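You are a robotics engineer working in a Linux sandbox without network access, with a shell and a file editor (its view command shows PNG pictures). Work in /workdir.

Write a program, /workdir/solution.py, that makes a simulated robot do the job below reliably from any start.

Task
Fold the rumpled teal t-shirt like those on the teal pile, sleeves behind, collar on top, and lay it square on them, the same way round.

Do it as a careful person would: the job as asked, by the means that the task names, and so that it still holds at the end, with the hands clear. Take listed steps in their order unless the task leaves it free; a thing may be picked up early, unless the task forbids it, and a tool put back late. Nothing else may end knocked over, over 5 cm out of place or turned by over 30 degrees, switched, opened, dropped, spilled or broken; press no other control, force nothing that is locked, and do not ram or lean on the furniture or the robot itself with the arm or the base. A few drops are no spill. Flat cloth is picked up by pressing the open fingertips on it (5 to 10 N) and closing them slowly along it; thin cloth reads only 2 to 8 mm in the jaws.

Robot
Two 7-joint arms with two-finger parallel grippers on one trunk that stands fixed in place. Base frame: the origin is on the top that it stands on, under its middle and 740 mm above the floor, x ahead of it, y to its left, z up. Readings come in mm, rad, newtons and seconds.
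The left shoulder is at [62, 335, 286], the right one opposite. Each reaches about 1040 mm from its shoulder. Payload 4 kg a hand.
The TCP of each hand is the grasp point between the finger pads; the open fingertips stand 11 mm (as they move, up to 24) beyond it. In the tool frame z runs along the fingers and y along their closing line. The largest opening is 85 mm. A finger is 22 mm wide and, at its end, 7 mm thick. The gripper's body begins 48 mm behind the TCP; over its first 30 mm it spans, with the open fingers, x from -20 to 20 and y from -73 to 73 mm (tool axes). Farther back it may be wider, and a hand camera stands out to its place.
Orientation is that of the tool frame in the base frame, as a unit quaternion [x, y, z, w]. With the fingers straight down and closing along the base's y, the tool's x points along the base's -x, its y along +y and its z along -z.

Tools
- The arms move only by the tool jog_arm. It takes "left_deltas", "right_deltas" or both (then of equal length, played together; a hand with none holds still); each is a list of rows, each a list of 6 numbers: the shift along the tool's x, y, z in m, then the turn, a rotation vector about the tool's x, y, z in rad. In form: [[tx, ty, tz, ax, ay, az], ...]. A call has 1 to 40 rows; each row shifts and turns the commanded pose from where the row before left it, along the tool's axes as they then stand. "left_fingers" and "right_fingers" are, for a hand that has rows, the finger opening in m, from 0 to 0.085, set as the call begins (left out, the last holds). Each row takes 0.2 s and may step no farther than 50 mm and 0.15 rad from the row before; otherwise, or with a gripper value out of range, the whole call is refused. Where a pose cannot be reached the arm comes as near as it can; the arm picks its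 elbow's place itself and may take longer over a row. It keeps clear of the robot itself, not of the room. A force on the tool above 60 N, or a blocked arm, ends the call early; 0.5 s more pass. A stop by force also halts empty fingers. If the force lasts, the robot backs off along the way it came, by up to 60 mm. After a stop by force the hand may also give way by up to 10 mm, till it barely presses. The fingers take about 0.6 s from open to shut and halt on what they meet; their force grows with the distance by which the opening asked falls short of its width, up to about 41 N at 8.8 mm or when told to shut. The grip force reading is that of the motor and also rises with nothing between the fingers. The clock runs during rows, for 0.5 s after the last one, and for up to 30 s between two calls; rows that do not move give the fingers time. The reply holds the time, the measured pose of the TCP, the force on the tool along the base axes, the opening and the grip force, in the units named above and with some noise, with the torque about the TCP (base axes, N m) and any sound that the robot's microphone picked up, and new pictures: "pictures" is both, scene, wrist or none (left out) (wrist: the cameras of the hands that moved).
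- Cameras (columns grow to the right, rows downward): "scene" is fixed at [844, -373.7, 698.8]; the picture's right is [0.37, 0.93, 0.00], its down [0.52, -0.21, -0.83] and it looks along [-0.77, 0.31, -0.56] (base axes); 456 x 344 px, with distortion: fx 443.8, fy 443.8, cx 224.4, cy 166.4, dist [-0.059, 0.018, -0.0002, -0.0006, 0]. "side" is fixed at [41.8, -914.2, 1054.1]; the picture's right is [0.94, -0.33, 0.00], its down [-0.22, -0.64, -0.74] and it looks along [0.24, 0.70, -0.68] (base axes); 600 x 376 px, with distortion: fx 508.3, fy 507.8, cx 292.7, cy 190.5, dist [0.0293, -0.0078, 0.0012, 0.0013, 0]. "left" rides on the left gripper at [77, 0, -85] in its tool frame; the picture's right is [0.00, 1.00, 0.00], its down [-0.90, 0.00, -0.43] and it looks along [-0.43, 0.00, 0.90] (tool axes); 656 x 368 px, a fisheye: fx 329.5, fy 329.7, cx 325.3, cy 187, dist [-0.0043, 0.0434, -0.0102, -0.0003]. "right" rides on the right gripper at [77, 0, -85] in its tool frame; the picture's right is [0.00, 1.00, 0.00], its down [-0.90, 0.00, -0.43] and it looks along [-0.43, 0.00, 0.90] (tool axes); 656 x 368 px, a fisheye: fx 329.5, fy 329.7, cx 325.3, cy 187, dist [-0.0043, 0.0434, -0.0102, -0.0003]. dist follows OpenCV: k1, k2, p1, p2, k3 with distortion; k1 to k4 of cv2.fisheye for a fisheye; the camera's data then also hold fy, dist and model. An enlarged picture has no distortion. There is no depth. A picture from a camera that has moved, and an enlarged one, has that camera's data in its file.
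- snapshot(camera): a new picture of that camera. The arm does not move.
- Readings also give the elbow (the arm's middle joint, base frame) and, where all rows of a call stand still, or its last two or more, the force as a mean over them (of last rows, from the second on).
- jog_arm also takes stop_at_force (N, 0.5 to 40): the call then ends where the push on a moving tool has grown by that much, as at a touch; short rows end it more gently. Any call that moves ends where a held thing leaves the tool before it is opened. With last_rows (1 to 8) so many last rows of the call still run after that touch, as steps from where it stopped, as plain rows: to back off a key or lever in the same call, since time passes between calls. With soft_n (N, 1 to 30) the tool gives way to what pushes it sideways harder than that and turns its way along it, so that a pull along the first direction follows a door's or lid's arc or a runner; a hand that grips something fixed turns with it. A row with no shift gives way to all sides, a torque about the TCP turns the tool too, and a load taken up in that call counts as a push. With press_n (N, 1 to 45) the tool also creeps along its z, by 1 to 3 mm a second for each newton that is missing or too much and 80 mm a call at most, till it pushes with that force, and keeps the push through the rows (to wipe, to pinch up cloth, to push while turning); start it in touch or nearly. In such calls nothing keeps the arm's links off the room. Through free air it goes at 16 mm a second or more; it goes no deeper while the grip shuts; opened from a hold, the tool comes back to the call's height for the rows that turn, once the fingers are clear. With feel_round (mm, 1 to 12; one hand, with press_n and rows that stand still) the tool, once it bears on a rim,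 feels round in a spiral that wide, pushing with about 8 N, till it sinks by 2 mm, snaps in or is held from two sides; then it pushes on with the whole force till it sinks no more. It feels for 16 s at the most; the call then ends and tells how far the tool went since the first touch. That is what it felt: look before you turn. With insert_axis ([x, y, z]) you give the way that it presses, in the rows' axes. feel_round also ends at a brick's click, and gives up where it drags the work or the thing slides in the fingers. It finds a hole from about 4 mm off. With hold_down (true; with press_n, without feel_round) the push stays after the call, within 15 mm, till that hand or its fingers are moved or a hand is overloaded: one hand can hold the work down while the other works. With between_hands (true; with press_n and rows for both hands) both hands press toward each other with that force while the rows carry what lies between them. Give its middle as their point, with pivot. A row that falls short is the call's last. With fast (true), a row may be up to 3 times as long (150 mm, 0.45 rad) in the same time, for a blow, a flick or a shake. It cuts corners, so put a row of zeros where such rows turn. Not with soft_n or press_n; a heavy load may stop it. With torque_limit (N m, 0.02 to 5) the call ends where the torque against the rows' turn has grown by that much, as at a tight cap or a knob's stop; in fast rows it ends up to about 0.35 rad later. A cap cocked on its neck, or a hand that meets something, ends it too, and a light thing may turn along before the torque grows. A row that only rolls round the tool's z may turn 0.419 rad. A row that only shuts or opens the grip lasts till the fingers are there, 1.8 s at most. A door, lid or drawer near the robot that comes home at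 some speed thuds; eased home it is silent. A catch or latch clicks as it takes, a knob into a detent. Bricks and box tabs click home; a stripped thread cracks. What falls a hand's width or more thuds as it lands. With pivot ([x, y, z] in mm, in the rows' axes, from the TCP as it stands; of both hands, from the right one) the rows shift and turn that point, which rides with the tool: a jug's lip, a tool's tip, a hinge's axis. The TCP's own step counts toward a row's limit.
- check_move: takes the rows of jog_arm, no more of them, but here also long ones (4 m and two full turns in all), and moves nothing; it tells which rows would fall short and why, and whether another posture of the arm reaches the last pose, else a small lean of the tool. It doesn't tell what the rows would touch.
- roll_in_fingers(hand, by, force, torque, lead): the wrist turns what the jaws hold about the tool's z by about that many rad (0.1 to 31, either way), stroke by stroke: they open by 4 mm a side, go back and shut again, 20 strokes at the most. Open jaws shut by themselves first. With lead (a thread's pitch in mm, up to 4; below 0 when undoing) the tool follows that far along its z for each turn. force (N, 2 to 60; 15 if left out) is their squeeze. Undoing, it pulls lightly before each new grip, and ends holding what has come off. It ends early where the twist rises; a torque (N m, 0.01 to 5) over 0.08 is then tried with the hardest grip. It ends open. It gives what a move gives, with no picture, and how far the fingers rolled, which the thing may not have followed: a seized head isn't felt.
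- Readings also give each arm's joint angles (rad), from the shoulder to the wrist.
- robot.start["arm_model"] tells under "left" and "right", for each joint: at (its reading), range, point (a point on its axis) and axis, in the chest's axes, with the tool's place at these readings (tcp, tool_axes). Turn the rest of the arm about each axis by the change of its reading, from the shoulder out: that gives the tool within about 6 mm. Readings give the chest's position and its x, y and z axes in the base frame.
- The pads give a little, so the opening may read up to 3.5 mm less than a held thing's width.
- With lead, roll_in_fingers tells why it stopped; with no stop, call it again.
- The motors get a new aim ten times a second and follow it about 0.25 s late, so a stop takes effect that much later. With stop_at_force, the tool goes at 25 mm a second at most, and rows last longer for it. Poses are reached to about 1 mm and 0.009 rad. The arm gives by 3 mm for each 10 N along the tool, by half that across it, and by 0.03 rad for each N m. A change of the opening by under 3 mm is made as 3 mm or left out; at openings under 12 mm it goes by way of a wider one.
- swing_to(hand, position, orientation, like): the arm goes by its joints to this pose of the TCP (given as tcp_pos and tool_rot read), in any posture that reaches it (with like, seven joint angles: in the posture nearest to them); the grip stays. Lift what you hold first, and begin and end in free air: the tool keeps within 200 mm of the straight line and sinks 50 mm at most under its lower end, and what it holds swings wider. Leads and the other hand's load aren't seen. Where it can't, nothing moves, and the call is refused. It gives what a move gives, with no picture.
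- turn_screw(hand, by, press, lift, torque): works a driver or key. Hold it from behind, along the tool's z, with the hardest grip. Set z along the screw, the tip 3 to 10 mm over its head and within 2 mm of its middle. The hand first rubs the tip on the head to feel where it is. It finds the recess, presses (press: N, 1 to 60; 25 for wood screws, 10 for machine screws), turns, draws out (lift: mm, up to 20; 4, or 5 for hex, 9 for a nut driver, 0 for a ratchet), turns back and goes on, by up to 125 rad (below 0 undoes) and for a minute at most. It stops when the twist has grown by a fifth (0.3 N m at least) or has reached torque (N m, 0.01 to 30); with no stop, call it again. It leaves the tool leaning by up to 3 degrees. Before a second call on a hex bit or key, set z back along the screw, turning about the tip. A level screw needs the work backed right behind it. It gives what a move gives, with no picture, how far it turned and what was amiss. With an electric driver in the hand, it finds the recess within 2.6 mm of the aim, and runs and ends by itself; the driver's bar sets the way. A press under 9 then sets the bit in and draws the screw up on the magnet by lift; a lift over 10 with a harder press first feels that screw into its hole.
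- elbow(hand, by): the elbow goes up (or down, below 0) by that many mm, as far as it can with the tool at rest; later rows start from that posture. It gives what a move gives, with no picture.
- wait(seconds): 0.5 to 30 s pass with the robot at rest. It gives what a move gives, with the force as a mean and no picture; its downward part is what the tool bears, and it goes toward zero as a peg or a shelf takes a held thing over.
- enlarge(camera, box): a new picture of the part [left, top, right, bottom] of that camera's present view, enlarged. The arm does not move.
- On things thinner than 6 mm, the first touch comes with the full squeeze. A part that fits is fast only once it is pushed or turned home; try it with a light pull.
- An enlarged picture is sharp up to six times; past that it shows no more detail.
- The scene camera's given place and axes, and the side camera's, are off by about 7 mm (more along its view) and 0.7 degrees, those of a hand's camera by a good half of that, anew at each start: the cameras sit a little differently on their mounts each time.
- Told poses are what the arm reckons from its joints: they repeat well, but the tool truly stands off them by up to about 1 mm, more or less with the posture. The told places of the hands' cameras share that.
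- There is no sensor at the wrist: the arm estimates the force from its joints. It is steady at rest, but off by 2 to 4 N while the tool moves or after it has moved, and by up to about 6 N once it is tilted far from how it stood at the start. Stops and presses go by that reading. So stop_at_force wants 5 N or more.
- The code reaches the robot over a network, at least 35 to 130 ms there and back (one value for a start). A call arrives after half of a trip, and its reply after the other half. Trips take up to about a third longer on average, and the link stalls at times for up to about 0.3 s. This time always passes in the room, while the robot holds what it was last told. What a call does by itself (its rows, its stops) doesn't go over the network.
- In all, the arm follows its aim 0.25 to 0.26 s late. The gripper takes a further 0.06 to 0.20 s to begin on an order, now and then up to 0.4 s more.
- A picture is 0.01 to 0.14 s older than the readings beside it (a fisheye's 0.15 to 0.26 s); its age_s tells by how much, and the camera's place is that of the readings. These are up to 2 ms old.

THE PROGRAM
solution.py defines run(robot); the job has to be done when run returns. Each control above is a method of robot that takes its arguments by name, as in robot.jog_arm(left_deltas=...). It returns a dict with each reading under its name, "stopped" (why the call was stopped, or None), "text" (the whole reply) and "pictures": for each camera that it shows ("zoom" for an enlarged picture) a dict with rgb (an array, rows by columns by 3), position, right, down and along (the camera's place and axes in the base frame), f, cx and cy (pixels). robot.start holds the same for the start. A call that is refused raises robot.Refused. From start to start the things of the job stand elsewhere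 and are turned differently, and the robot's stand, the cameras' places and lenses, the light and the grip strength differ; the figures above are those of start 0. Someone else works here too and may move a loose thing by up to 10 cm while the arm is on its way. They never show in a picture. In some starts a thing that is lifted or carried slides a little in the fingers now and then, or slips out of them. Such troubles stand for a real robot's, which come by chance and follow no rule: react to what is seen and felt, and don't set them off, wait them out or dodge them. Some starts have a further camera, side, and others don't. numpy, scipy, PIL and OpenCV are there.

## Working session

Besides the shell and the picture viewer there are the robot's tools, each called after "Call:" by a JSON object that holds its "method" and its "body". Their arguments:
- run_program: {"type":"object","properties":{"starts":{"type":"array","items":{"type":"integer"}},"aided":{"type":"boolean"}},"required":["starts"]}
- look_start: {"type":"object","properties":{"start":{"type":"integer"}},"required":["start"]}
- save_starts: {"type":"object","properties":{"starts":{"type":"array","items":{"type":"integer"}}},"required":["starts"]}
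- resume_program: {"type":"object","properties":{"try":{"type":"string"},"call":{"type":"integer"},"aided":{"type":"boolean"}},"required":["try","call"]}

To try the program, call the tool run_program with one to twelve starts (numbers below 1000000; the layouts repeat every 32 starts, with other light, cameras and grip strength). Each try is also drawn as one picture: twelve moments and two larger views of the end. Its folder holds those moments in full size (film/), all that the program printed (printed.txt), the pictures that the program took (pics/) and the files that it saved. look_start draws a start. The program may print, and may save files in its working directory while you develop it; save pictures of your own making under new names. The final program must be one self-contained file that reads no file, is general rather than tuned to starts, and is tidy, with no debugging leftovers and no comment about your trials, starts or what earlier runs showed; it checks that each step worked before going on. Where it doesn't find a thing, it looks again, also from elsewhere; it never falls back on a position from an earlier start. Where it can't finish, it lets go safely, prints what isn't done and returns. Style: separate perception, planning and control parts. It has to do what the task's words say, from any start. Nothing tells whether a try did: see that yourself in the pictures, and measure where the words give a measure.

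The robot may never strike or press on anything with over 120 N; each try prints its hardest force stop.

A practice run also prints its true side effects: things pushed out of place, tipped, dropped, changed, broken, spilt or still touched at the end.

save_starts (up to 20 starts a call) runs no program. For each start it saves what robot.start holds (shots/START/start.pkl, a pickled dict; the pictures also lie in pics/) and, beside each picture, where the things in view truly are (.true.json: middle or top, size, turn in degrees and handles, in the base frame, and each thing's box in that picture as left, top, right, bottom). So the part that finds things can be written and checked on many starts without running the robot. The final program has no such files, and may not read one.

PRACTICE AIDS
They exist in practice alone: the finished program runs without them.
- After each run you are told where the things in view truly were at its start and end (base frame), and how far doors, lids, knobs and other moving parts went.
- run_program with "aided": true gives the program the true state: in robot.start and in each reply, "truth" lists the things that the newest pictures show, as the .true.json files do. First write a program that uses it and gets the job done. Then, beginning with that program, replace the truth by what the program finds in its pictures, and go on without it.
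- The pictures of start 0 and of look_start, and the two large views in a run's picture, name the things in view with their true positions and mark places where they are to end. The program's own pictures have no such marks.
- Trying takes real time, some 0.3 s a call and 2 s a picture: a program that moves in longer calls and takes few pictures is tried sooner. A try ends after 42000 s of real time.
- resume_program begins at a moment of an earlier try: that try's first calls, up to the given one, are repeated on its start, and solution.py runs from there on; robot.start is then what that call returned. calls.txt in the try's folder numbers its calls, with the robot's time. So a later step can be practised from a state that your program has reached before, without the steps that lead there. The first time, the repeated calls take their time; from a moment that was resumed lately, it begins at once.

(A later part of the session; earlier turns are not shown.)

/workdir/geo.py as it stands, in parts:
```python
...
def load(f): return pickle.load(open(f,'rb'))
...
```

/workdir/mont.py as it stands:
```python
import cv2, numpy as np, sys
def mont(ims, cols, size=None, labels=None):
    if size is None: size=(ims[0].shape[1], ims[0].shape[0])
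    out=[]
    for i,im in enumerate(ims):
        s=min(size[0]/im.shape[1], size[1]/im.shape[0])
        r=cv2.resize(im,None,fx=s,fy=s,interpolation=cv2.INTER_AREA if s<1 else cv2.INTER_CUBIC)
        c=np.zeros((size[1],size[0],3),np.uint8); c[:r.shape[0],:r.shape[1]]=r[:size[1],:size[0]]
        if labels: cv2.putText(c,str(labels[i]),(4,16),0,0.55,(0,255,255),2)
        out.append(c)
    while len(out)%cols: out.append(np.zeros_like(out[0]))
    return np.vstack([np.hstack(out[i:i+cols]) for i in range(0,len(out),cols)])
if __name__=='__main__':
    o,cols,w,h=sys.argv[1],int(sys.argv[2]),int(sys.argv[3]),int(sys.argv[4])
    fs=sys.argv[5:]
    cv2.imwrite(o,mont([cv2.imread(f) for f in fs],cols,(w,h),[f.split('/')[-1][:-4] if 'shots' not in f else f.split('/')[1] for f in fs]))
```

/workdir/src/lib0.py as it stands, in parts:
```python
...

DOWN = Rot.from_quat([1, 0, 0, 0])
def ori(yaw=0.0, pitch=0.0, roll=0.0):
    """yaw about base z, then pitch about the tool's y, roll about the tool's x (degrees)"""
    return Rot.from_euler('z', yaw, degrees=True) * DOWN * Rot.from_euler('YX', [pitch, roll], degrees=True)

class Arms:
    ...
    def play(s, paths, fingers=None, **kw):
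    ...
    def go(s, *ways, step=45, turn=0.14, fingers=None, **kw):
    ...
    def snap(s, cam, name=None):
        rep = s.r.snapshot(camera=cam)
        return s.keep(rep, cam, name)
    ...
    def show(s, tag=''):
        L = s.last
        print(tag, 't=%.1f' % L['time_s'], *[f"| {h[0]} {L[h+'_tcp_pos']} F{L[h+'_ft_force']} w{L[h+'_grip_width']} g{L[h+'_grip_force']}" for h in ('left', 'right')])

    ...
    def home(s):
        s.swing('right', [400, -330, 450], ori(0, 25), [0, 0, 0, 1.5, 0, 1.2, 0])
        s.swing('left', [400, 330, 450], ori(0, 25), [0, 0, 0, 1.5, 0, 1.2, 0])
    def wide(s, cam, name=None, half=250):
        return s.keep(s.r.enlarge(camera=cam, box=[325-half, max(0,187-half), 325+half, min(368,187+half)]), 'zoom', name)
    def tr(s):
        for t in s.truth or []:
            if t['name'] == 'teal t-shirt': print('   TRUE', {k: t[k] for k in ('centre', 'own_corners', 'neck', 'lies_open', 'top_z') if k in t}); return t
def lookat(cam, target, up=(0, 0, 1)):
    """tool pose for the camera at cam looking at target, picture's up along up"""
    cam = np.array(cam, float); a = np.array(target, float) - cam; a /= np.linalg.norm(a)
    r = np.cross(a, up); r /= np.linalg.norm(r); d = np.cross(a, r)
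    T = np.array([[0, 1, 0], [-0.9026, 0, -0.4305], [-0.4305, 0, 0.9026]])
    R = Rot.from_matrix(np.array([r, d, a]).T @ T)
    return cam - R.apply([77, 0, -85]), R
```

View /workdir/v/a.jpg

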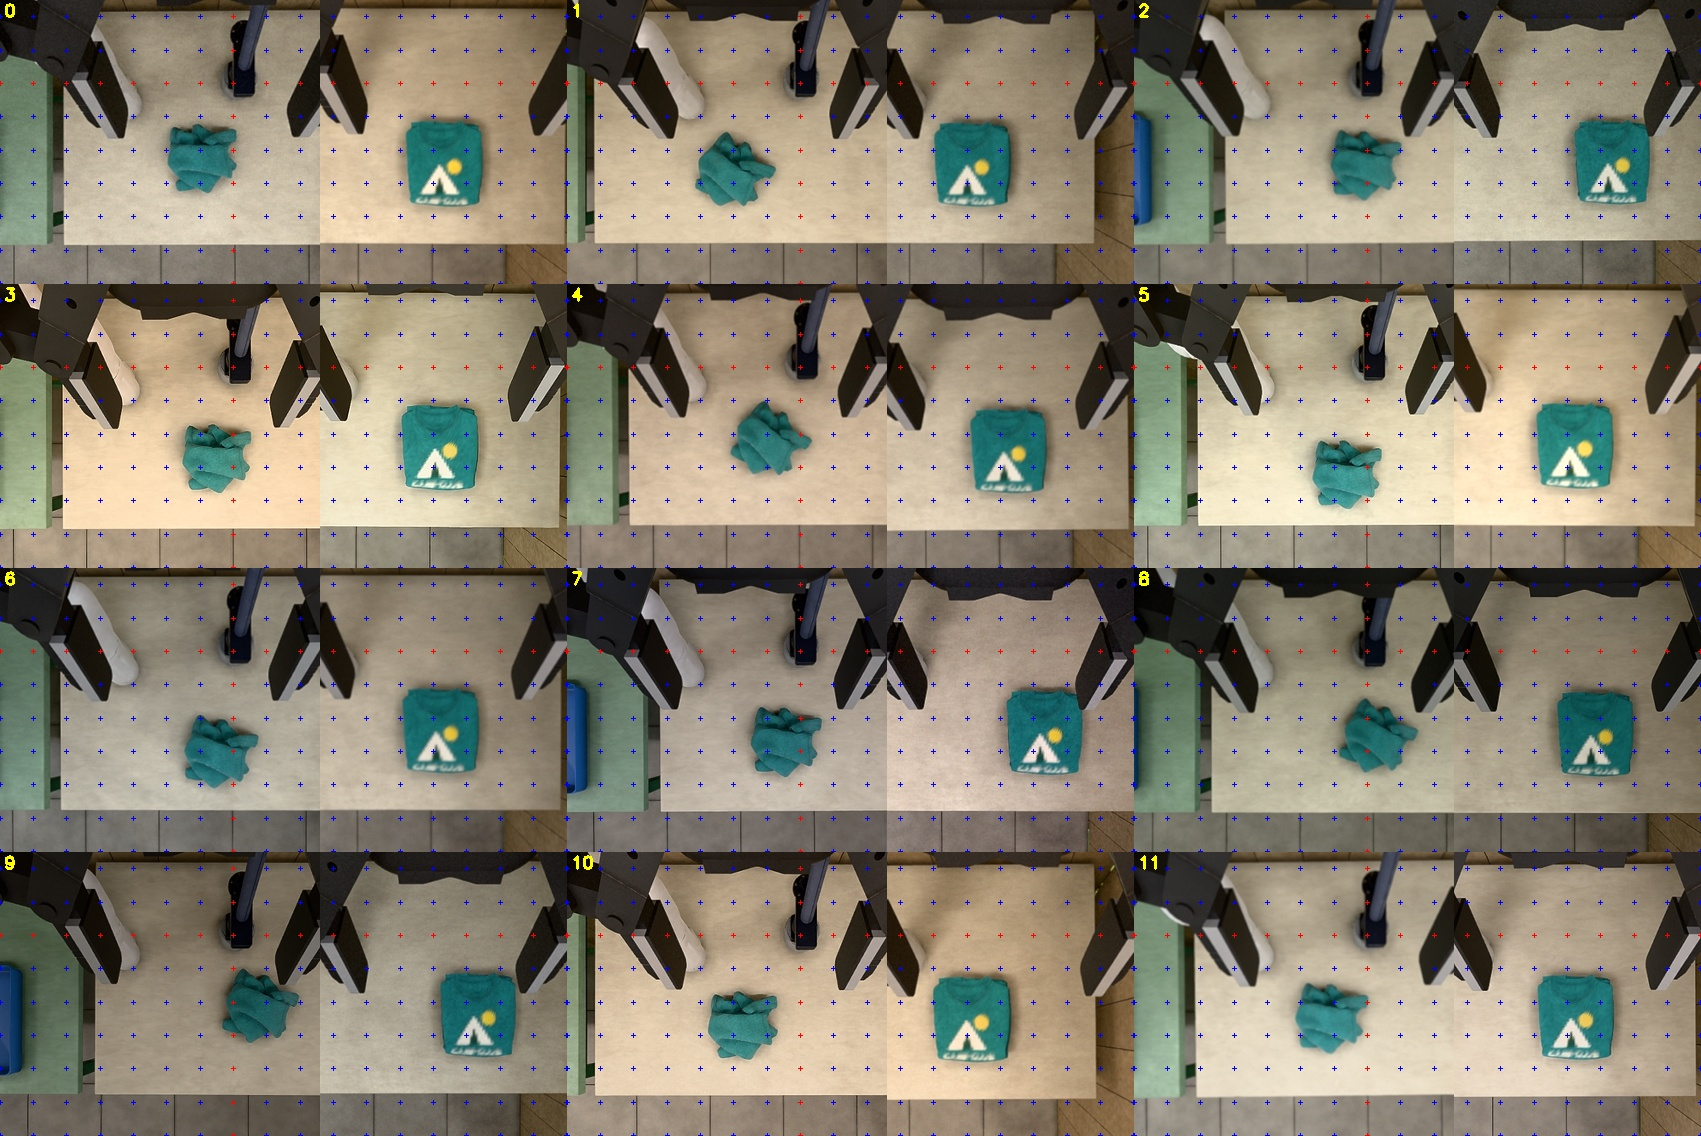

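```bash
cd /workdir; python3 - <<'E'
s=open('src/lib0.py').read()
s=s.replace("DOWN = Rot","""T0 = time.time()
def print(*a):
    with open('log.txt', 'a') as f: f.write('[%4.0f] ' % (time.time() - T0) + ' '.join(str(x) for x in a) + '\\n')
np.set_printoptions(precision=1, suppress=True)
DOWN = Rot""")
s=s.replace("def lookat(","""    def grip(s, fingers, n=1, **kw):
        return s.play({h: [s.cmd[h]] * n for h in fingers}, fingers, **kw)
def lookat(""")
open('src/lib0.py','w').write(s)
E
cat > src/e1.py <<'E'
def run(robot):
    A = Arms(robot)
    A.home(); A.show('home')
    A.go(dict(right=([240, -108, 150], ori(0)), left=lookat([450, 400, 350], [260, -100, 100], (0,0,-1))), dict(right=([240, -108, 60], None)), fingers=dict(right=50))
    A.show('down'); A.snap('left')
    A.grip(dict(right=0), 3); A.show('grip'); A.snap('left'); A.tr()
    A.go(dict(right=([300, -100, 350], ori(0)))); A.show('up'); A.snap('left'); A.tr()
    A.go(dict(right=([330, -100, 600], ori(0)),left=lookat([450, 400, 400], [330, -100, 330], (0,0,-1)))); A.show('up'); A.wide('left'); A.tr()
    A.go(dict(right=([330, -100, 600], ori(90)))); A.show('up'); A.wide('left'); A.tr()
    A.go(dict(right=([330, -100, 600], ori(180)))); A.show('up'); A.wide('left'); A.tr()
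    A.snap('right')
    robot.wait(seconds=2); A.wide('left'); A.tr()
E
cat src/lib0.py src/e1.py > solution.py
cat > last.sh <<'E'
#!/bin/bash
# usage: last.sh cols w h  -> log and montage of the newest run
d=$(ls -d runs/* | tail -1); echo $d; cat $d/log.txt | sed 's/\.0,/,/g; s/\.0]/]/g'
python3 mont.py v/a.jpg ${1:-4} ${2:-400} ${3:-400} $(ls $d/pics/*.png | grep -v '/000_')
E
chmod +x last.sh
```

```text
(no output)
```

Call:
{"method": "run_program", "body": {"starts": [0], "aided": true}}

```text
start 0: the program ran to its end; ended at 31 s after 17 calls; force stops 0; side effects: club tee is still touched; picture: runs/005_start0/film.png
truly, at the start (base frame, mm): teal t-shirt middle [222.0, -108.0, 33.0], its own corners (two of the hem, then the upper outer ends) [[233.0, -58.0, 35.0], [249.0, -77.0, 1.0], [227.0, -148.0, 1.0], [163.0, -3.0, 11.0]], the middle of its top edge [160.0, -121.0, 2.0], 17% lying open
truly, at the end (base frame, mm): teal t-shirt middle [304.0, -106.0, 401.0], its own corners (two of the hem, then the upper outer ends) [[301.0, -86.0, 476.0], [276.0, -50.0, 323.0], [307.0, -137.0, 159.0], [228.0, -98.0, 423.0]], the middle of its top edge [253.0, -119.0, 323.0], 11% lying open
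```

```bash
cd /workdir; ./last.sh 4 450 450
```

```text
runs/005_start0
[   9] home t=15.8 | l [399.6, 329.6, 449.7] F[-1.1, -1.7, 0.2] w85.2 g0.1 | r [399.6, -329.7, 449.8] F[1.4, -2.7, 1.3] w85.2 g0.0
[  16] down t=19.3 | l [410.2, 294.8, 333.5] F[-3.3, -0.1, 1] w85.2 g0.0 | r [240.2, -108.1, 59.9] F[0.7, 0, 3.8] w50.4 g0.1
[  49] grip t=21.6 | l [410.2, 294.8, 333.5] F[-3.2, -0.2, 1] w85.2 g0.0 | r [240.8, -107.9, 60.2] F[0.6, 0, 2.8] w7.2 g37.1
[  51]    TRUE {'centre': [221, -109, 25], 'own_corners': [[233, -63, 24], [250, -77, 1], [226, -150, 1], [166, -3, 18]], 'neck': [156, -119, 2], 'lies_open': 0.17, 'top_z': 72.0}
[  77] up t=23.6 | l [410.2, 294.8, 333.5] F[-3.2, -0.2, 1] w85.2 g0.1 | r [300.1, -100.6, 349.6] F[-1.7, 0.3, -1.2] w7.2 g36.6
[  78]    TRUE {'centre': [276, -97, 211], 'own_corners': [[282, -79, 284], [261, -32, 134], [275, -135, 1], [208, -62, 235]], 'neck': [220, -86, 136], 'lies_open': 0.11, 'top_z': 359.0}
[ 101] NOTE right hand out of reach, approached as far as the arm can: row 5 (row 5: joint 6 at its end (1 is at the shoulder); short by 21.0 mm and 0.0 rad)
[ 101] up t=26.1 | l [422, 290.8, 404.3] F[-4, -0.2, -0.6] w85.2 g0.0 | r [322.2, -100.8, 537.7] F[-0.3, -2.5, 0.9] w7.2 g36.2
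[ 102]    TRUE {'centre': [300, -100, 398], 'own_corners': [[305, -80, 472], [289, -38, 319], [287, -130, 157], [230, -66, 422]], 'neck': [245, -95, 322], 'lies_open': 0.11, 'top_z': 547.0}
[ 116] NOTE right hand out of reach, approached as far as the arm can: row 2 (row 2: joint 6 at its end (1 is at the shoulder); short by 8.0 mm and 0.122 rad)
[ 116] up t=27.7 | l [421.9, 290.8, 404.2] F[-4, -0.2, -0.6] w85.2 g0.1 | r [322.9, -101, 540] F[0.6, -0.4, -1.2] w7.2 g36.3
[ 117]    TRUE {'centre': [301, -103, 400], 'own_corners': [[303, -82, 474], [284, -43, 320], [294, -134, 159], [228, -78, 423]], 'neck': [248, -105, 323], 'lies_open': 0.1, 'top_z': 549.0}
[ 128] NOTE right hand out of reach, approached as far as the arm can: row 2 (row 2: joint 6 at its end (1 is at the shoulder); short by 3.0 mm and 0.07 rad)
[ 128] up t=28.7 | l [421.9, 290.8, 404.2] F[-4, -0.2, -0.6] w85.2 g0.1 | r [323, -101.2, 542.7] F[-0.2, -1.4, 0.1] w7.2 g35.9
[ 129]    TRUE {'centre': [305, -107, 401], 'own_corners': [[301, -86, 476], [276, -51, 323], [314, -141, 161], [228, -99, 422]], 'neck': [255, -121, 323], 'lies_open': 0.11, 'top_z': 550.0}
[ 154]    TRUE {'centre': [304, -106, 401], 'own_corners': [[301, -86, 476], [276, -50, 323], [307, -137, 159], [228, -98, 423]], 'neck': [253, -119, 323], 'lies_open': 0.11, 'top_z': 550.0}
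```

View /workdir/v/a.jpg

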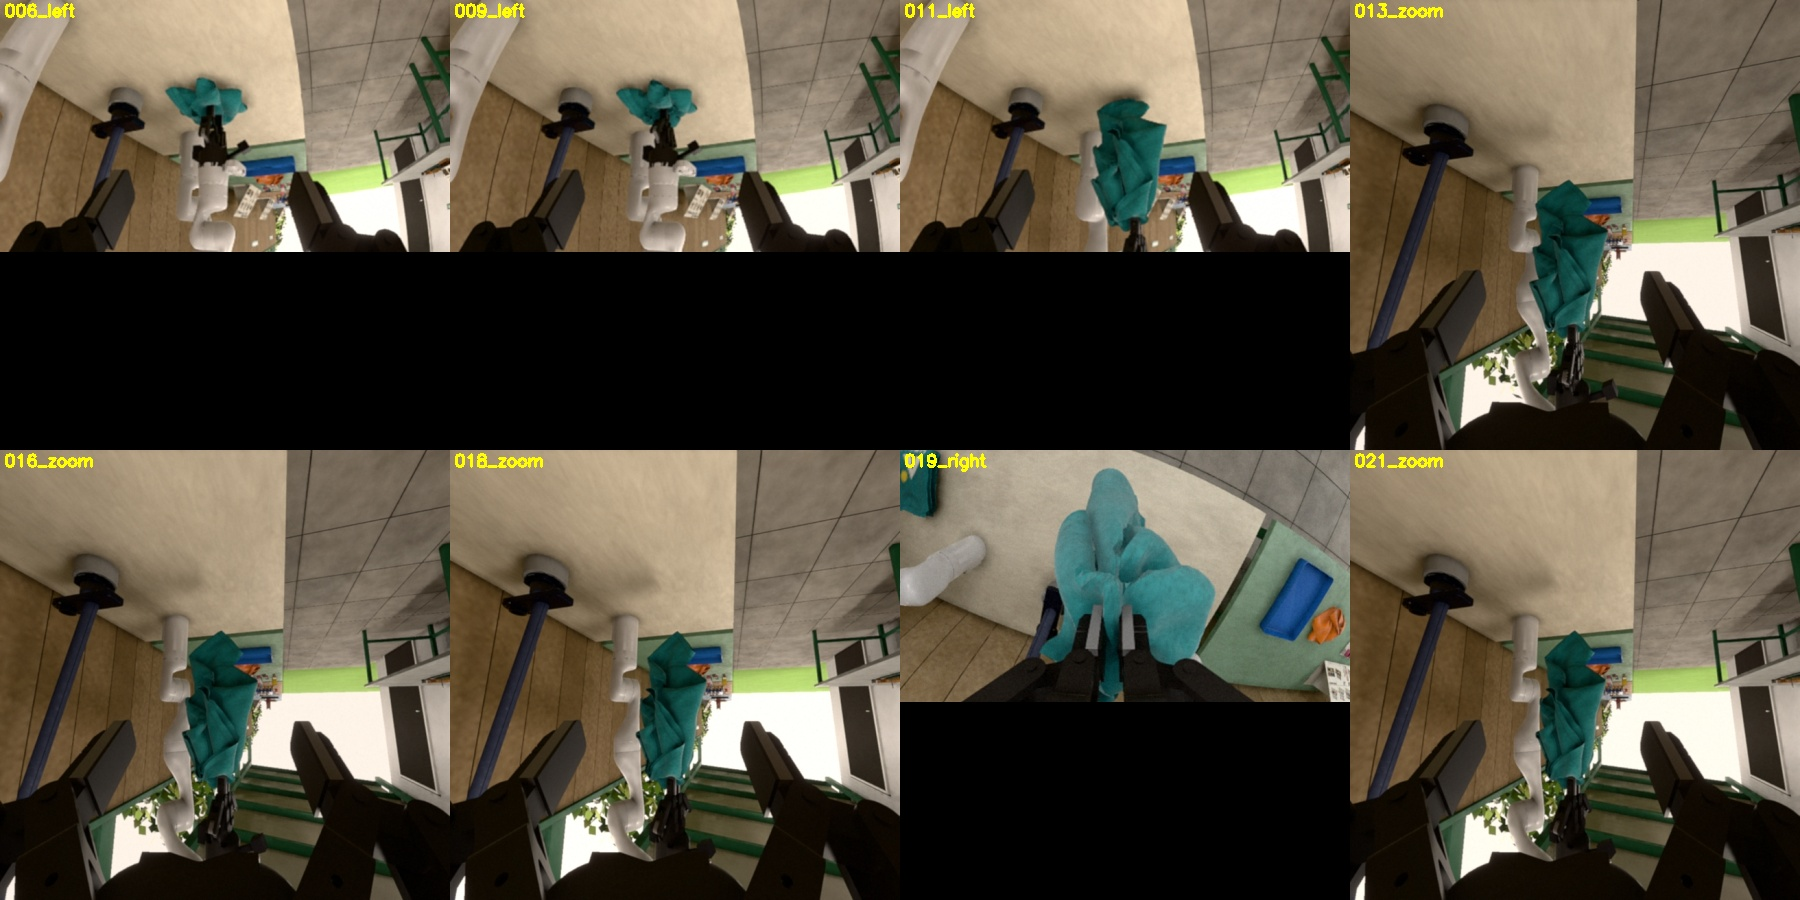

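```bash
cd /workdir; which gcc g++ cc clang; cat > src/a_base.py <<'E'
import cv2
import numpy as np
from scipy import ndimage, optimize
from scipy.spatial.transform import Rotation as Rot

HANDS = ("left", "right")
OTHER = {"left": "right", "right": "left"}
SIDE = {"left": 1.0, "right": -1.0}


def unit(v):
    v = np.asarray(v, float)
    return v / max(np.linalg.norm(v), 1e-9)


def perp(v):
    return np.array([-v[1], v[0]], float)


def heading(v):
    return float(np.degrees(np.arctan2(v[1], v[0])))


def towards(degrees):
    return np.array([np.cos(np.radians(degrees)), np.sin(np.radians(degrees))])


def wrap(degrees, period=360.0):
    return (degrees + period / 2) % period - period / 2


class Setback(Exception):
    """A step did not give the result that the next one needs."""


E
cat > src/d_control.py <<'E'
# ------------------------------------------------------------------ control

FINGERS_DOWN = Rot.from_quat([1, 0, 0, 0])
UPPER_ARM, FOREARM, WRIST_TO_TCP = 421.0, 314.0, 310.0


def pose(xy, z, yaw, lean=(0.0, 0.0)):
    """A hand pose: TCP, heading of the camera's side, and lean of the fingers (degrees)."""
    return np.array([xy[0], xy[1], z, yaw, lean[0], lean[1]], float)


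def rotation(p):
    lean = Rot.from_rotvec([p[5], -p[4], 0.0], degrees=True)
    return lean * Rot.from_euler("z", p[3], degrees=True) * FINGERS_DOWN


def tip_length(opening):
    """How far the fingertips stand beyond the TCP."""
    return 24.0 - 57.0 * (1.0 - np.sqrt(1.0 - (opening / 114.0 - 0.105) ** 2))


class Arms:
    """Moves both hands through poses given in the base frame."""

    def __init__(self, robot):
        self.robot = robot
        self.state = dict(robot.start)
        chest = np.array(robot.start["chest position"])
        self.shoulder = {h: chest + robot.start["arm_model"][h]["point"][1] for h in HANDS}
        self.aim = {h: self.measured(h) for h in HANDS}

    def bearing(self, hand, xy):
        return heading(np.asarray(xy)[:2] - self.shoulder[hand][:2])

    def measured(self, hand):
        position = np.array(self.state[hand + "_tcp_pos"], float)
        turn = Rot.from_quat(self.state[hand + "_tool_rot"])
        along = turn.apply([0, 0, 1])
        lean = unit(along[:2]) * np.degrees(np.arccos(np.clip(-along[2], -1, 1)))
        upright = Rot.from_rotvec([lean[1], -lean[0], 0.0], degrees=True).inv() * turn
        bearing = self.bearing(hand, position - WRIST_TO_TCP * along)
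        yaw = bearing + wrap(heading(upright.apply([1, 0, 0])) - bearing)
        return pose(position, position[2], yaw, lean)

    def width(self, hand):
        return self.state[hand + "_grip_width"]

    def force(self, hand):
        return np.array(self.state[hand + "_ft_force"], float)

    def strain(self, hand, p):
        """By how many degrees the pose lies outside the arm's comfortable range."""
        along = rotation(p).apply([0, 0, 1])
        wrist = p[:3] - WRIST_TO_TCP * along - self.shoulder[hand]
        span = np.linalg.norm(wrist)
        reach = np.clip(span, 275.0, 715.0)
        drop = np.arccos((FOREARM ** 2 + reach ** 2 - UPPER_ARM ** 2) / (2 * FOREARM * reach))
        slope = np.arcsin(wrist[2] / span) - drop
        forearm = np.append(unit(wrist[:2]) * np.cos(slope), np.sin(slope))
        bend = np.degrees(np.arccos(np.clip(forearm @ along, -1, 1)))
        return max(bend - 106.0, 0.0) + abs(span - reach) / 3

    def reachable(self, hand, p):
        """The pose with the least extra lean that keeps the arm off its joint limits."""
        out = np.r_[0, 0, 0, 0, towards(self.bearing(hand, p))]
        options = [p + out * extra for extra in sorted(range(-40, 92, 2), key=abs)]
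        return min(options, key=lambda q: self.strain(hand, q))

    def jaw_yaw(self, hand, xy, closing, prefer=None):
        """Of the two yaws that close the fingers along a line, the one that suits the wrist."""
        bearing = self.bearing(hand, xy)
        prefer = bearing if prefer is None else bearing + np.clip(wrap(prefer - bearing), -55, 55)
        return prefer + wrap(heading(closing) + 90.0 - prefer, 180.0)

    def move(self, *stops, step=48.0, fingers=None, settle=0, **options):
        """Goes through the stops, each a dict of poses by hand, all hands in step."""
        hands = [h for h in HANDS if any(h in stop for stop in stops) or h in (fingers or {})]
        turn = 0.3 if options.get("fast") else 0.135
        paths = {h: [self.aim[h]] for h in hands}
        for stop in stops:
            legs = {h: (paths[h][-1], self.reachable(h, stop[h]) if h in stop else paths[h][-1]) for h in hands}
            rows = 1
            for a, b in legs.values():
                angle = np.radians(np.linalg.norm((b - a)[3:])) * 1.05
                rows = max(rows, int(np.ceil(max(np.linalg.norm((b - a)[:3]) / step, angle / turn))))
            while any(self._widest_turn(a, b, rows) > turn * 1.08 for a, b in legs.values()):
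                rows += 1
            for h, (a, b) in legs.items():
                paths[h] += list(np.linspace(a, b, rows + 1)[1:])
        return self._play({h: path[1:] + path[-1:] * settle for h, path in paths.items()}, fingers or {}, options)

    @staticmethod
    def _widest_turn(a, b, rows):
        turns = [rotation(p) for p in np.linspace(a, b, rows + 1)]
        return max((p.inv() * q).magnitude() for p, q in zip(turns, turns[1:]))

    def _play(self, paths, fingers, options):
        total = len(next(iter(paths.values())))
        for first in range(0, total, 40):
            call = dict(options)
            for hand, path in paths.items():
                rows = []
                for p in path[first:first + 40]:
                    back = rotation(self.aim[hand]).inv()
                    shift = back.apply(p[:3] - self.aim[hand][:3]) / 1000.0
                    rows.append(np.r_[shift, (back * rotation(p)).as_rotvec()].tolist())
                    self.aim[hand] = p
                call[hand + "_deltas"] = rows
                if hand in fingers:
                    call[hand + "_fingers"] = fingers[hand] / 1000.0
            self.state.update(self.robot.jog_arm(**call))
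            arrived = not self.state["stopped"]
            for hand in paths:
                now = self.measured(hand)
                off = np.linalg.norm(now[:3] - self.aim[hand][:3])
                askew = (rotation(now).inv() * rotation(self.aim[hand])).magnitude()
                short = f"{hand} hand out of reach" in self.state["text"] or off > 8.0 or askew > 0.06
                if short or self.state["stopped"] or "press_n" in options:
                    self.aim[hand] = now
                arrived = arrived and ("press_n" in options or off < 15.0)
            if not arrived:
                return False
        return True

    def set_fingers(self, openings, **options):
        return self.move(fingers=openings, settle=1, **options)

    def swing(self, hand, p):
        """Takes the arm to the pose in its plain elbow-up posture."""
        p = self.reachable(hand, p)
        self.state.update(self.robot.swing_to(hand=hand, position=p[:3].tolist(), like=[0, 0, 0, 1.5, 0, 1.4, 0],
                                              orientation=rotation(p).as_quat().tolist()))
        self.aim[hand] = self.measured(hand)


E
cat > src/b_perc.py <<'E'
# --------------------------------------------------------------- perception

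CELL = 2.0
MAP_X, MAP_Y = np.arange(-160.0, 600.0, CELL), np.arange(-660.0, 1000.0, CELL)
MAP_ORIGIN = np.array([MAP_X[0], MAP_Y[0]])
MAP_POINTS = np.stack(np.meshgrid(MAP_X, MAP_Y, indexing="ij"), -1)


def project(picture, points):
    """Pixel places of base-frame points."""
    offset = np.asarray(points, float) - picture["position"]
    x, y, z = (offset @ picture[axis] for axis in ("right", "down", "along"))
    if picture.get("model") == "fisheye":
        radius = np.hypot(x, y) + 1e-9
        angle = np.minimum(np.arctan2(radius, z), 1.5)
        scale = angle * np.polyval([*picture["dist"][::-1], 1.0], angle ** 2) / radius
    else:
        scale = 1.0 / np.maximum(z, 1e-3)
    return np.stack([picture["cx"] + picture["f"] * x * scale,
                     picture["cy"] + picture.get("fy", picture["f"]) * y * scale], -1)


def tealness(rgb):
    """About 0.6 on the cloth, below 0 on the table, whatever the brightness."""
    r, g, b = np.moveaxis(rgb.astype(np.float32), -1, 0)
    cyan = np.minimum(g, 1.25 * b) - np.maximum(b - 1.3 * g, 0) * 3
    return (cyan - r) / (g + r + 20.0)


def finger_mask(shape):
    """Where the wide-open fingers hide the view of a hand's camera."""
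    mask = np.zeros(shape[:2], np.uint8)
    finger = np.array([[0.235, 0.62], [0.315, 0.62], [0.335, 0.78], [0.28, 1.0], [0.0, 1.0], [0.02, 0.85], [0.13, 0.8]])
    for outline in (finger, finger * [-1, 1] + [0.97, 0]):
        cv2.fillPoly(mask, [np.int32(outline * [shape[1], shape[0]])], 1)
    return mask


def top_view(picture, height):
    """The picture laid out on the map at that height, and where it is valid."""
    points = np.dstack([MAP_POINTS, np.full(MAP_POINTS.shape[:2], height)])
    pixels = project(picture, points).astype(np.float32)
    rgb = cv2.remap(picture["rgb"], pixels, None, cv2.INTER_LINEAR)
    seen = cv2.remap(1 - finger_mask(picture["rgb"].shape), pixels, None, cv2.INTER_NEAREST)
    return rgb, seen > 0


def cloth_blobs(pictures, height=5.0):
    votes, views = 0, 0
    for picture in pictures:
        rgb, seen = top_view(picture, height)
        votes = votes + (seen & (tealness(rgb) > 0.15))
        views = views + seen.astype(int)
    mask = ndimage.binary_fill_holes(ndimage.binary_opening((votes == views) & (views > 0)))
    labels, count = ndimage.label(mask)
    blobs = [labels == i + 1 for i in range(count)]
    return sorted((b for b in blobs if b.sum() * CELL ** 2 > 4000), key=lambda b: -b.sum())


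def outline(mask):
    contours, _ = cv2.findContours(mask.astype(np.uint8), cv2.RETR_EXTERNAL, cv2.CHAIN_APPROX_NONE)
    return max(contours, key=len)[:, 0, ::-1] * CELL + MAP_ORIGIN


E
cat > src/z_debug.py <<'E'


# ---- development wrapper
import time as _time, pickle as _pickle
_T0 = _time.time()
np.set_printoptions(precision=1, suppress=True, linewidth=200)
def log(*a):
    with open('log.txt', 'a') as f: f.write('[%4.0f] ' % (_time.time() - _T0) + ' '.join(str(x) for x in a) + '\n')
class _Spy:
    def __init__(s, r):
        s._r = r; s.start = r.start; s.Refused = r.Refused; s.n = 0; s.truth = None; s._truth(r.start)
    def _truth(s, rep):
        for t in rep.get('truth') or []:
            if t['name'] == 'teal t-shirt':
                s.truth = t; I = lambda v: np.array(v).astype(int).tolist()
                log('      TRUE', I(t['own_corners']), 'neck', I(t['neck']), 'open', t['lies_open'], 'top', t['top_z'], {k: v for k, v in t.items() if k not in ('name', 'centre', 'corners', 'own_corners', 'neck', 'lies_open', 'top_z')} or '')
    def __getattr__(s, name):
        f = getattr(s._r, name)
        def call(**kw):
            rep = f(**kw); s.n += 1
            I = lambda v: np.round(v).astype(int).tolist()
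            hs = [h for h in HANDS if h + '_tcp_pos' in rep and (h + '_deltas' in kw or name != 'jog_arm')]
            if hs: log(f'  #{s.n} {name} t={rep["time_s"]:.1f}', *[f"| {h[0]} {I(rep[h+'_tcp_pos'])} F{I(rep[h+'_ft_force'])} w{rep[h+'_grip_width']}" for h in hs], rep['stopped'] or '')
            for l in rep['text'].split('\n'):
                if hs and not l.startswith(('time_s', 'left_', 'right_', 'chest', 'left joints', 'right joints')): log('      NOTE', l)
            if rep.get('pictures'):
                _pickle.dump(dict(pictures=rep['pictures'], truth=rep.get('truth')), open('c%03d.pkl' % s.n, 'wb')); 
                if not (name == 'snapshot' and s.lastname == 'snapshot'): s._truth(rep)
            s.lastname = name
            return rep
        return call
    lastname = ''
_run = run
def run(robot):
    _run(_Spy(robot))
E
cat > src/e2.py <<'E'
STARTS = {0:(474,-412),1:(470,-531),2:(356,-117),3:(367,-278),4:(453,-301),5:(482,-361),6:(498,-439),7:(431,-159),8:(461,-289),9:(438,-140),10:(404,-484),11:(445,-312)}
def which(robot):
    p = np.array(robot.start['right_tcp_pos'][:2]); return min(STARTS, key=lambda k: np.linalg.norm(p - STARTS[k]))
def lookpose(h, y=None):
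    return pose((235, SIDE[h] * 150 if y is None else y), 540, 0, (14, 0))
def snap(A, hands):
    return [A.robot.snapshot(camera=h)['pictures'][h] for h in hands]
def shirt(pics):
    return [b for b in cloth_blobs(pics) if MAP_POINTS[b][:, 1].mean() < 400][0]
def pinch(A, spots, opening=45, force=7, slow=False):
    """spots: hand -> (xy, yaw)"""
    A.move({h: pose(xy, 90, yaw) for h, (xy, yaw) in spots.items()}, fingers={h: opening for h in spots}, fast=True, step=90)
    A.move({h: pose(xy, tip_length(opening) + 6, yaw) for h, (xy, yaw) in spots.items()}, step=35)
    A.move(fingers={h: opening for h in spots}, settle=2, press_n=force)
    if slow:
        for w in (32, 20): A.set_fingers({h: w for h in spots}, press_n=force)
    A.set_fingers({h: 0 for h in spots}, press_n=force)
def tip(mask, d, inset=18):
    P = MAP_POINTS[mask]; s = P @ d; e = P[s > s.max() - 3].mean(0)
    near = P[np.linalg.norm(P - e, axis=1) < 45].mean(0); out = unit(e - near)
    return e - out * inset, out
def run(robot):
    A = Arms(robot); k = which(robot); log('variant', k)
    across = k % 2 == 0; slow = k // 2 % 2 == 1
    for h in HANDS[::-1]: A.swing(h, pose((400, SIDE[h] * 330), 450, 0, (20, 0)))
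    A.move({h: lookpose(h) for h in HANDS})
    m = shirt(snap(A, HANDS))
    c = MAP_POINTS[m].mean(0)
    def take(h, m, d):
        p, out = tip(m, d); log('tip', p, out)
        pinch(A, {h: (p, A.jaw_yaw(h, p, perp(out) if across else out))}, slow=slow)
    A.move({'left': lookpose('left', 520)})
    take('right', m, unit(np.array(robot.truth['own_corners'][3][:2]) - c))
    y = A.aim['right'][3]
    A.move({'right': pose(A.aim['right'], 150, y)}, {'right': pose((290, 100), 500, 60)}, {'right': pose((290, 290), 740, 60)}, fast=True, step=70, settle=2)
    snap(A, ['left'])
    A.move({'right': pose((290, 260), 620, 60)}, {'right': pose((290, -300), 90, 30), 'left': lookpose('left', 150)}, fast=True, step=60)
    m = shirt(snap(A, ['left']))
    take('left', m, np.array([0, 1.0]))
    D = np.linalg.norm((A.aim['left'] - A.aim['right'])[:3]); log('D', D)
    both = lambda x, z, D, y0=0: {h: pose((x, y0 + SIDE[h] * D / 2), z, -SIDE[h] * 30, (0, -SIDE[h] * 25)) for h in HANDS}
    A.move(both(380, 450, D - 10), settle=2); snap(A, ['left'])
    f0 = A.force('right')[1] - A.force('left')[1]
    for i in range(8):
        D += 20; A.move(both(380, 450, D), settle=2)
        if A.force('right')[1] - A.force('left')[1] - f0 > 7: break
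    snap(A, ['scene'])
    A.move(both(430, 430, D - 15), both(200, 60, D - 15))
    A.set_fingers({'left': 85})
    A.move({'left': pose(A.aim['left'], 200, 0)}, {'left': lookpose('left', 50)}, fast=True, step=90)
    m = shirt(snap(A, ['left']))
E
cat > mk.sh <<'E'
#!/bin/bash
cd /workdir; cat src/a_base.py src/b_perc.py src/d_control.py "$@" src/z_debug.py > solution.py; python3 -c "import solution"; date
E
chmod +x mk.sh; ./mk.sh src/e2.py
cat > sh.py <<'E'
#!/usr/bin/env python3
"""sh.py RUN [cols w h] : montage of all pictures of all starts of a run"""
import sys,glob,cv2,pickle
from mont import mont
run=sys.argv[1]; cols,w,h=map(int,sys.argv[2:5]); sel=sys.argv[5] if len(sys.argv)>5 else ':'
ims=[];lab=[]
for d in sorted(glob.glob(f'runs/{run}*'),key=lambda s:(len(s),s)):
    L=[]
    for f in sorted(glob.glob(d+'/c*.pkl')):
        for c,p in pickle.load(open(f,'rb'))['pictures'].items(): L.append((p['rgb'][...,::-1],d.split('start')[-1]+':'+f[-7:-4]+c[0]))
    L=eval(f'L[{sel}]') if ':' in sel else [L[i] for i in eval(f'[{sel}]') if -len(L)<=i<len(L)]
    for a,b in L: ims.append(a); lab.append(b)
cv2.imwrite('v/a.jpg',mont(ims,cols,(w,h),lab))
E
chmod +x sh.py
```

```text
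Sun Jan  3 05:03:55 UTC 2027which: no gcc in (/usr/local/sbin:/usr/local/bin:/usr/sbin:/usr/bin:/sbin:/bin)
which: no g++ in (/usr/local/sbin:/usr/local/bin:/usr/sbin:/usr/bin:/sbin:/bin)
which: no cc in (/usr/local/sbin:/usr/local/bin:/usr/sbin:/usr/bin:/sbin:/bin)
which: no clang in (/usr/local/sbin:/usr/local/bin:/usr/sbin:/usr/bin:/sbin:/bin)
```

Call:
{"method": "run_program", "body": {"starts": [0,1,2,3], "aided": true}}

```text
start 0: the program ran to its end; ended at 58 s after 29 calls; force stops 0; side effects: club tee is still touched; picture: runs/006_start0/film.png
truly, at the start (base frame, mm): teal t-shirt middle [222.0, -108.0, 33.0], its own corners (two of the hem, then the upper outer ends) [[233.0, -58.0, 35.0], [249.0, -77.0, 1.0], [227.0, -148.0, 1.0], [163.0, -3.0, 11.0]], the middle of its top edge [160.0, -121.0, 2.0], 17% lying open
truly, at the end (base frame, mm): teal t-shirt middle [229.0, -54.0, 12.0], its own corners (two of the hem, then the upper outer ends) [[429.0, -196.0, 2.0], [409.0, 140.0, 2.0], [185.0, 180.0, 9.0], [196.0, -243.0, 40.0]], the middle of its top edge [247.0, -69.0, 6.0], 58% lying open

start 1: the program ran to its end; ended at 66 s after 29 calls; force stops 0; side effects: club tee is still touched; picture: runs/006_start1/film.png
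truly, at the start (base frame, mm): teal t-shirt middle [268.0, -201.0, 33.0], its own corners (two of the hem, then the upper outer ends) [[305.0, -166.0, 35.0], [308.0, -191.0, 1.0], [250.0, -237.0, 1.0], [278.0, -81.0, 11.0]], the middle of its top edge [209.0, -177.0, 2.0], 17% lying open
truly, at the end (base frame, mm): teal t-shirt middle [188.0, -61.0, 12.0], its own corners (two of the hem, then the upper outer ends) [[312.0, -28.0, 2.0], [139.0, 197.0, 11.0], [163.0, 119.0, 28.0], [202.0, -244.0, 41.0]], the middle of its top edge [100.0, -129.0, 7.0], 38% lying open

start 2: the program ran to its end; ended at 63 s after 37 calls; force stops 0; side effects: club tee is still touched; picture: runs/006_start2/film.png
truly, at the start (base frame, mm): teal t-shirt middle [246.0, -10.0, 33.0], its own corners (two of the hem, then the upper outer ends) [[266.0, 37.0, 35.0], [279.0, 16.0, 1.0], [245.0, -51.0, 1.0], [206.0, 103.0, 11.0]], the middle of its top edge [183.0, -13.0, 2.0], 17% lying open
truly, at the end (base frame, mm): teal t-shirt middle [205.0, -92.0, 17.0], its own corners (two of the hem, then the upper outer ends) [[285.0, -50.0, 11.0], [156.0, 116.0, 2.0], [280.0, 53.0, 1.0], [202.0, -264.0, 36.0]], the middle of its top edge [321.0, -210.0, 7.0], 38% lying open

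start 3: the program ran to its end; ended at 67 s after 34 calls; force stops 0; side effects: club tee is still touched; picture: runs/006_start3/film.png
truly, at the start (base frame, mm): teal t-shirt middle [266.0, -59.0, 33.0], its own corners (two of the hem, then the upper outer ends) [[281.0, -9.0, 35.0], [296.0, -29.0, 1.0], [269.0, -99.0, 1.0], [214.0, 49.0, 11.0]], the middle of its top edge [204.0, -68.0, 2.0], 17% lying open
truly, at the end (base frame, mm): teal t-shirt middle [221.0, -72.0, 11.0], its own corners (two of the hem, then the upper outer ends) [[256.0, 5.0, 2.0], [164.0, 173.0, 5.0], [378.0, 97.0, 4.0], [195.0, -257.0, 32.0]], the middle of its top edge [348.0, -179.0, 11.0], 50% lying open
```

```bash
cd /workdir; cat runs/006_start0/log.txt; for i in 1 2 3; do tail -n 2 runs/006_start$i/log.txt; done; ./sh.py 006 4 480 270 '2,3,5,6'
```

```text
[   0]       TRUE [[233, -58, 35], [249, -77, 1], [227, -148, 1], [163, -3, 11]] neck [160, -121, 2] open 0.17 top 92.0 
[   0] variant 0
[   4]   #1 swing_to t=8.3 | l [460, 21, 373] F[0, 0, 0] w85.2 | r [400, -330, 450] F[2, -2, 2] w85.2 
[   8]   #2 swing_to t=15.8 | l [400, 330, 450] F[-1, -1, 0] w85.2 | r [400, -330, 450] F[2, -2, 2] w85.2 
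[   9]   #3 jog_arm t=17.8 | l [234, 151, 540] F[0, 0, 1] w85.2 | r [235, -150, 542] F[1, -2, 0] w85.2 
[  10]       TRUE [[233, -58, 35], [249, -77, 1], [227, -148, 1], [163, -3, 11]] neck [160, -121, 2] open 0.17 top 92.0 
[  12]   #6 jog_arm t=20.4 | l [235, 520, 539] F[0, -1, -1] w85.2 
[  12] tip [155.3 -16.7] [-0.7  0.7]
[  13]   #7 jog_arm t=22.9 | r [154, -16, 92] F[1, -1, 0] w45.2 
[  15]   #8 jog_arm t=23.8 | r [154, -17, 29] F[0, -1, 2] w45.2 
[  19]   #9 jog_arm t=24.8 | r [154, -17, 27] F[0, -1, 3] w45.2 
[  31]   #10 jog_arm t=26.6 | r [155, -16, 26] F[0, 0, 9] w3.6 
[  64]   #11 jog_arm t=30.5 | r [288, 289, 739] F[-1, 0, 0] w3.6 
[  65]       TRUE [[341, 273, 365], [243, 243, 197], [296, 289, 241], [296, 307, 734]] neck [361, 328, 500] open 0.1 top 752.0 
[ 107]   #13 jog_arm t=35.2 | l [234, 150, 540] F[-2, 0, 1] w85.2 | r [292, -299, 88] F[-1, -2, 1] w3.6 
[ 108]       TRUE [[290, -5, 26], [249, 99, 2], [226, 132, 8], [294, -299, 68]] neck [308, -101, 19] open 0.31 top 104.0 
[ 108] tip [236.1 122.7] [-0.  1.]
[ 130]   #15 jog_arm t=37.6 | l [236, 121, 90] F[1, -1, 2] w45.2 
[ 139]   #16 jog_arm t=38.5 | l [237, 122, 27] F[0, -1, 1] w45.2 
[ 148]   #17 jog_arm t=39.5 | l [237, 121, 26] F[1, 0, 2] w45.2 
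[ 171]   #18 jog_arm t=41.4 | l [236, 121, 27] F[-2, -1, 9] w4.0 
[ 171] D 429.0199762248839
[ 210]   #19 jog_arm t=45.3 | l [379, 208, 448] F[-2, 0, 0] w4.0 | r [381, -209, 448] F[-1, 0, -1] w3.6 
[ 212]       TRUE [[380, -191, 87], [379, 143, 72], [368, 204, 429], [384, -200, 431]] neck [419, -15, 336] open 0.16 top 461.0 
[ 223]   #21 jog_arm t=46.5 | l [379, 223, 448] F[-1, -1, 1] w4.0 | r [381, -224, 448] F[0, 0, 0] w3.6 
[ 235]   #22 jog_arm t=47.7 | l [379, 233, 449] F[-1, -2, -1] w4.0 | r [381, -234, 448] F[0, 1, 0] w3.6 
[ 246]   #23 jog_arm t=48.9 | l [378, 243, 448] F[-3, -4, 0] w4.0 | r [382, -243, 447] F[0, 3, 0] w3.6 
[ 259]   #24 jog_arm t=50.0 | l [379, 251, 449] F[-2, -6, 0] w4.0 | r [381, -252, 447] F[0, 6, 1] w3.6 
[ 260]       TRUE [[369, -181, 103], [381, 148, 97], [368, 247, 429], [384, -243, 430]] neck [416, -21, 388] open 0.15 top 460.0 
[ 293]   #26 jog_arm t=53.1 | l [199, 245, 57] F[-2, -5, 0] w4.0 | r [201, -246, 58] F[1, 3, 1] w3.6 
[ 308]   #27 jog_arm t=54.6 | l [200, 247, 58] F[-1, -1, 0] w84.8 
[ 335]   #28 jog_arm t=57.5 | l [234, 47, 537] F[0, -2, -1] w84.8 
[ 336]       TRUE [[429, -196, 2], [409, 140, 2], [185, 180, 9], [196, -243, 40]] neck [247, -69, 6] open 0.58 top 76.0 
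[ 464]   #28 jog_arm t=65.4 | l [238, 48, 537] F[-2, 1, 0] w85.3 
[ 466]       TRUE [[312, -28, 2], [139, 197, 11], [163, 119, 28], [202, -244, 41]] neck [100, -129, 7] open 0.38 top 57.0 
[ 436]   #36 jog_arm t=62.9 | l [234, 49, 538] F[0, 0, 0] w85.1 
[ 437]       TRUE [[285, -50, 11], [156, 116, 2], [280, 53, 1], [202, -264, 36]] neck [321, -210, 7] open 0.38 top 90.0 
[ 435]   #33 jog_arm t=67.0 | l [235, 47, 536] F[0, -1, 0] w85.2 
[ 437]       TRUE [[256, 5, 2], [164, 173, 5], [378, 97, 4], [195, -257, 32]] neck [348, -179, 11] open 0.5 top 56.0 
```

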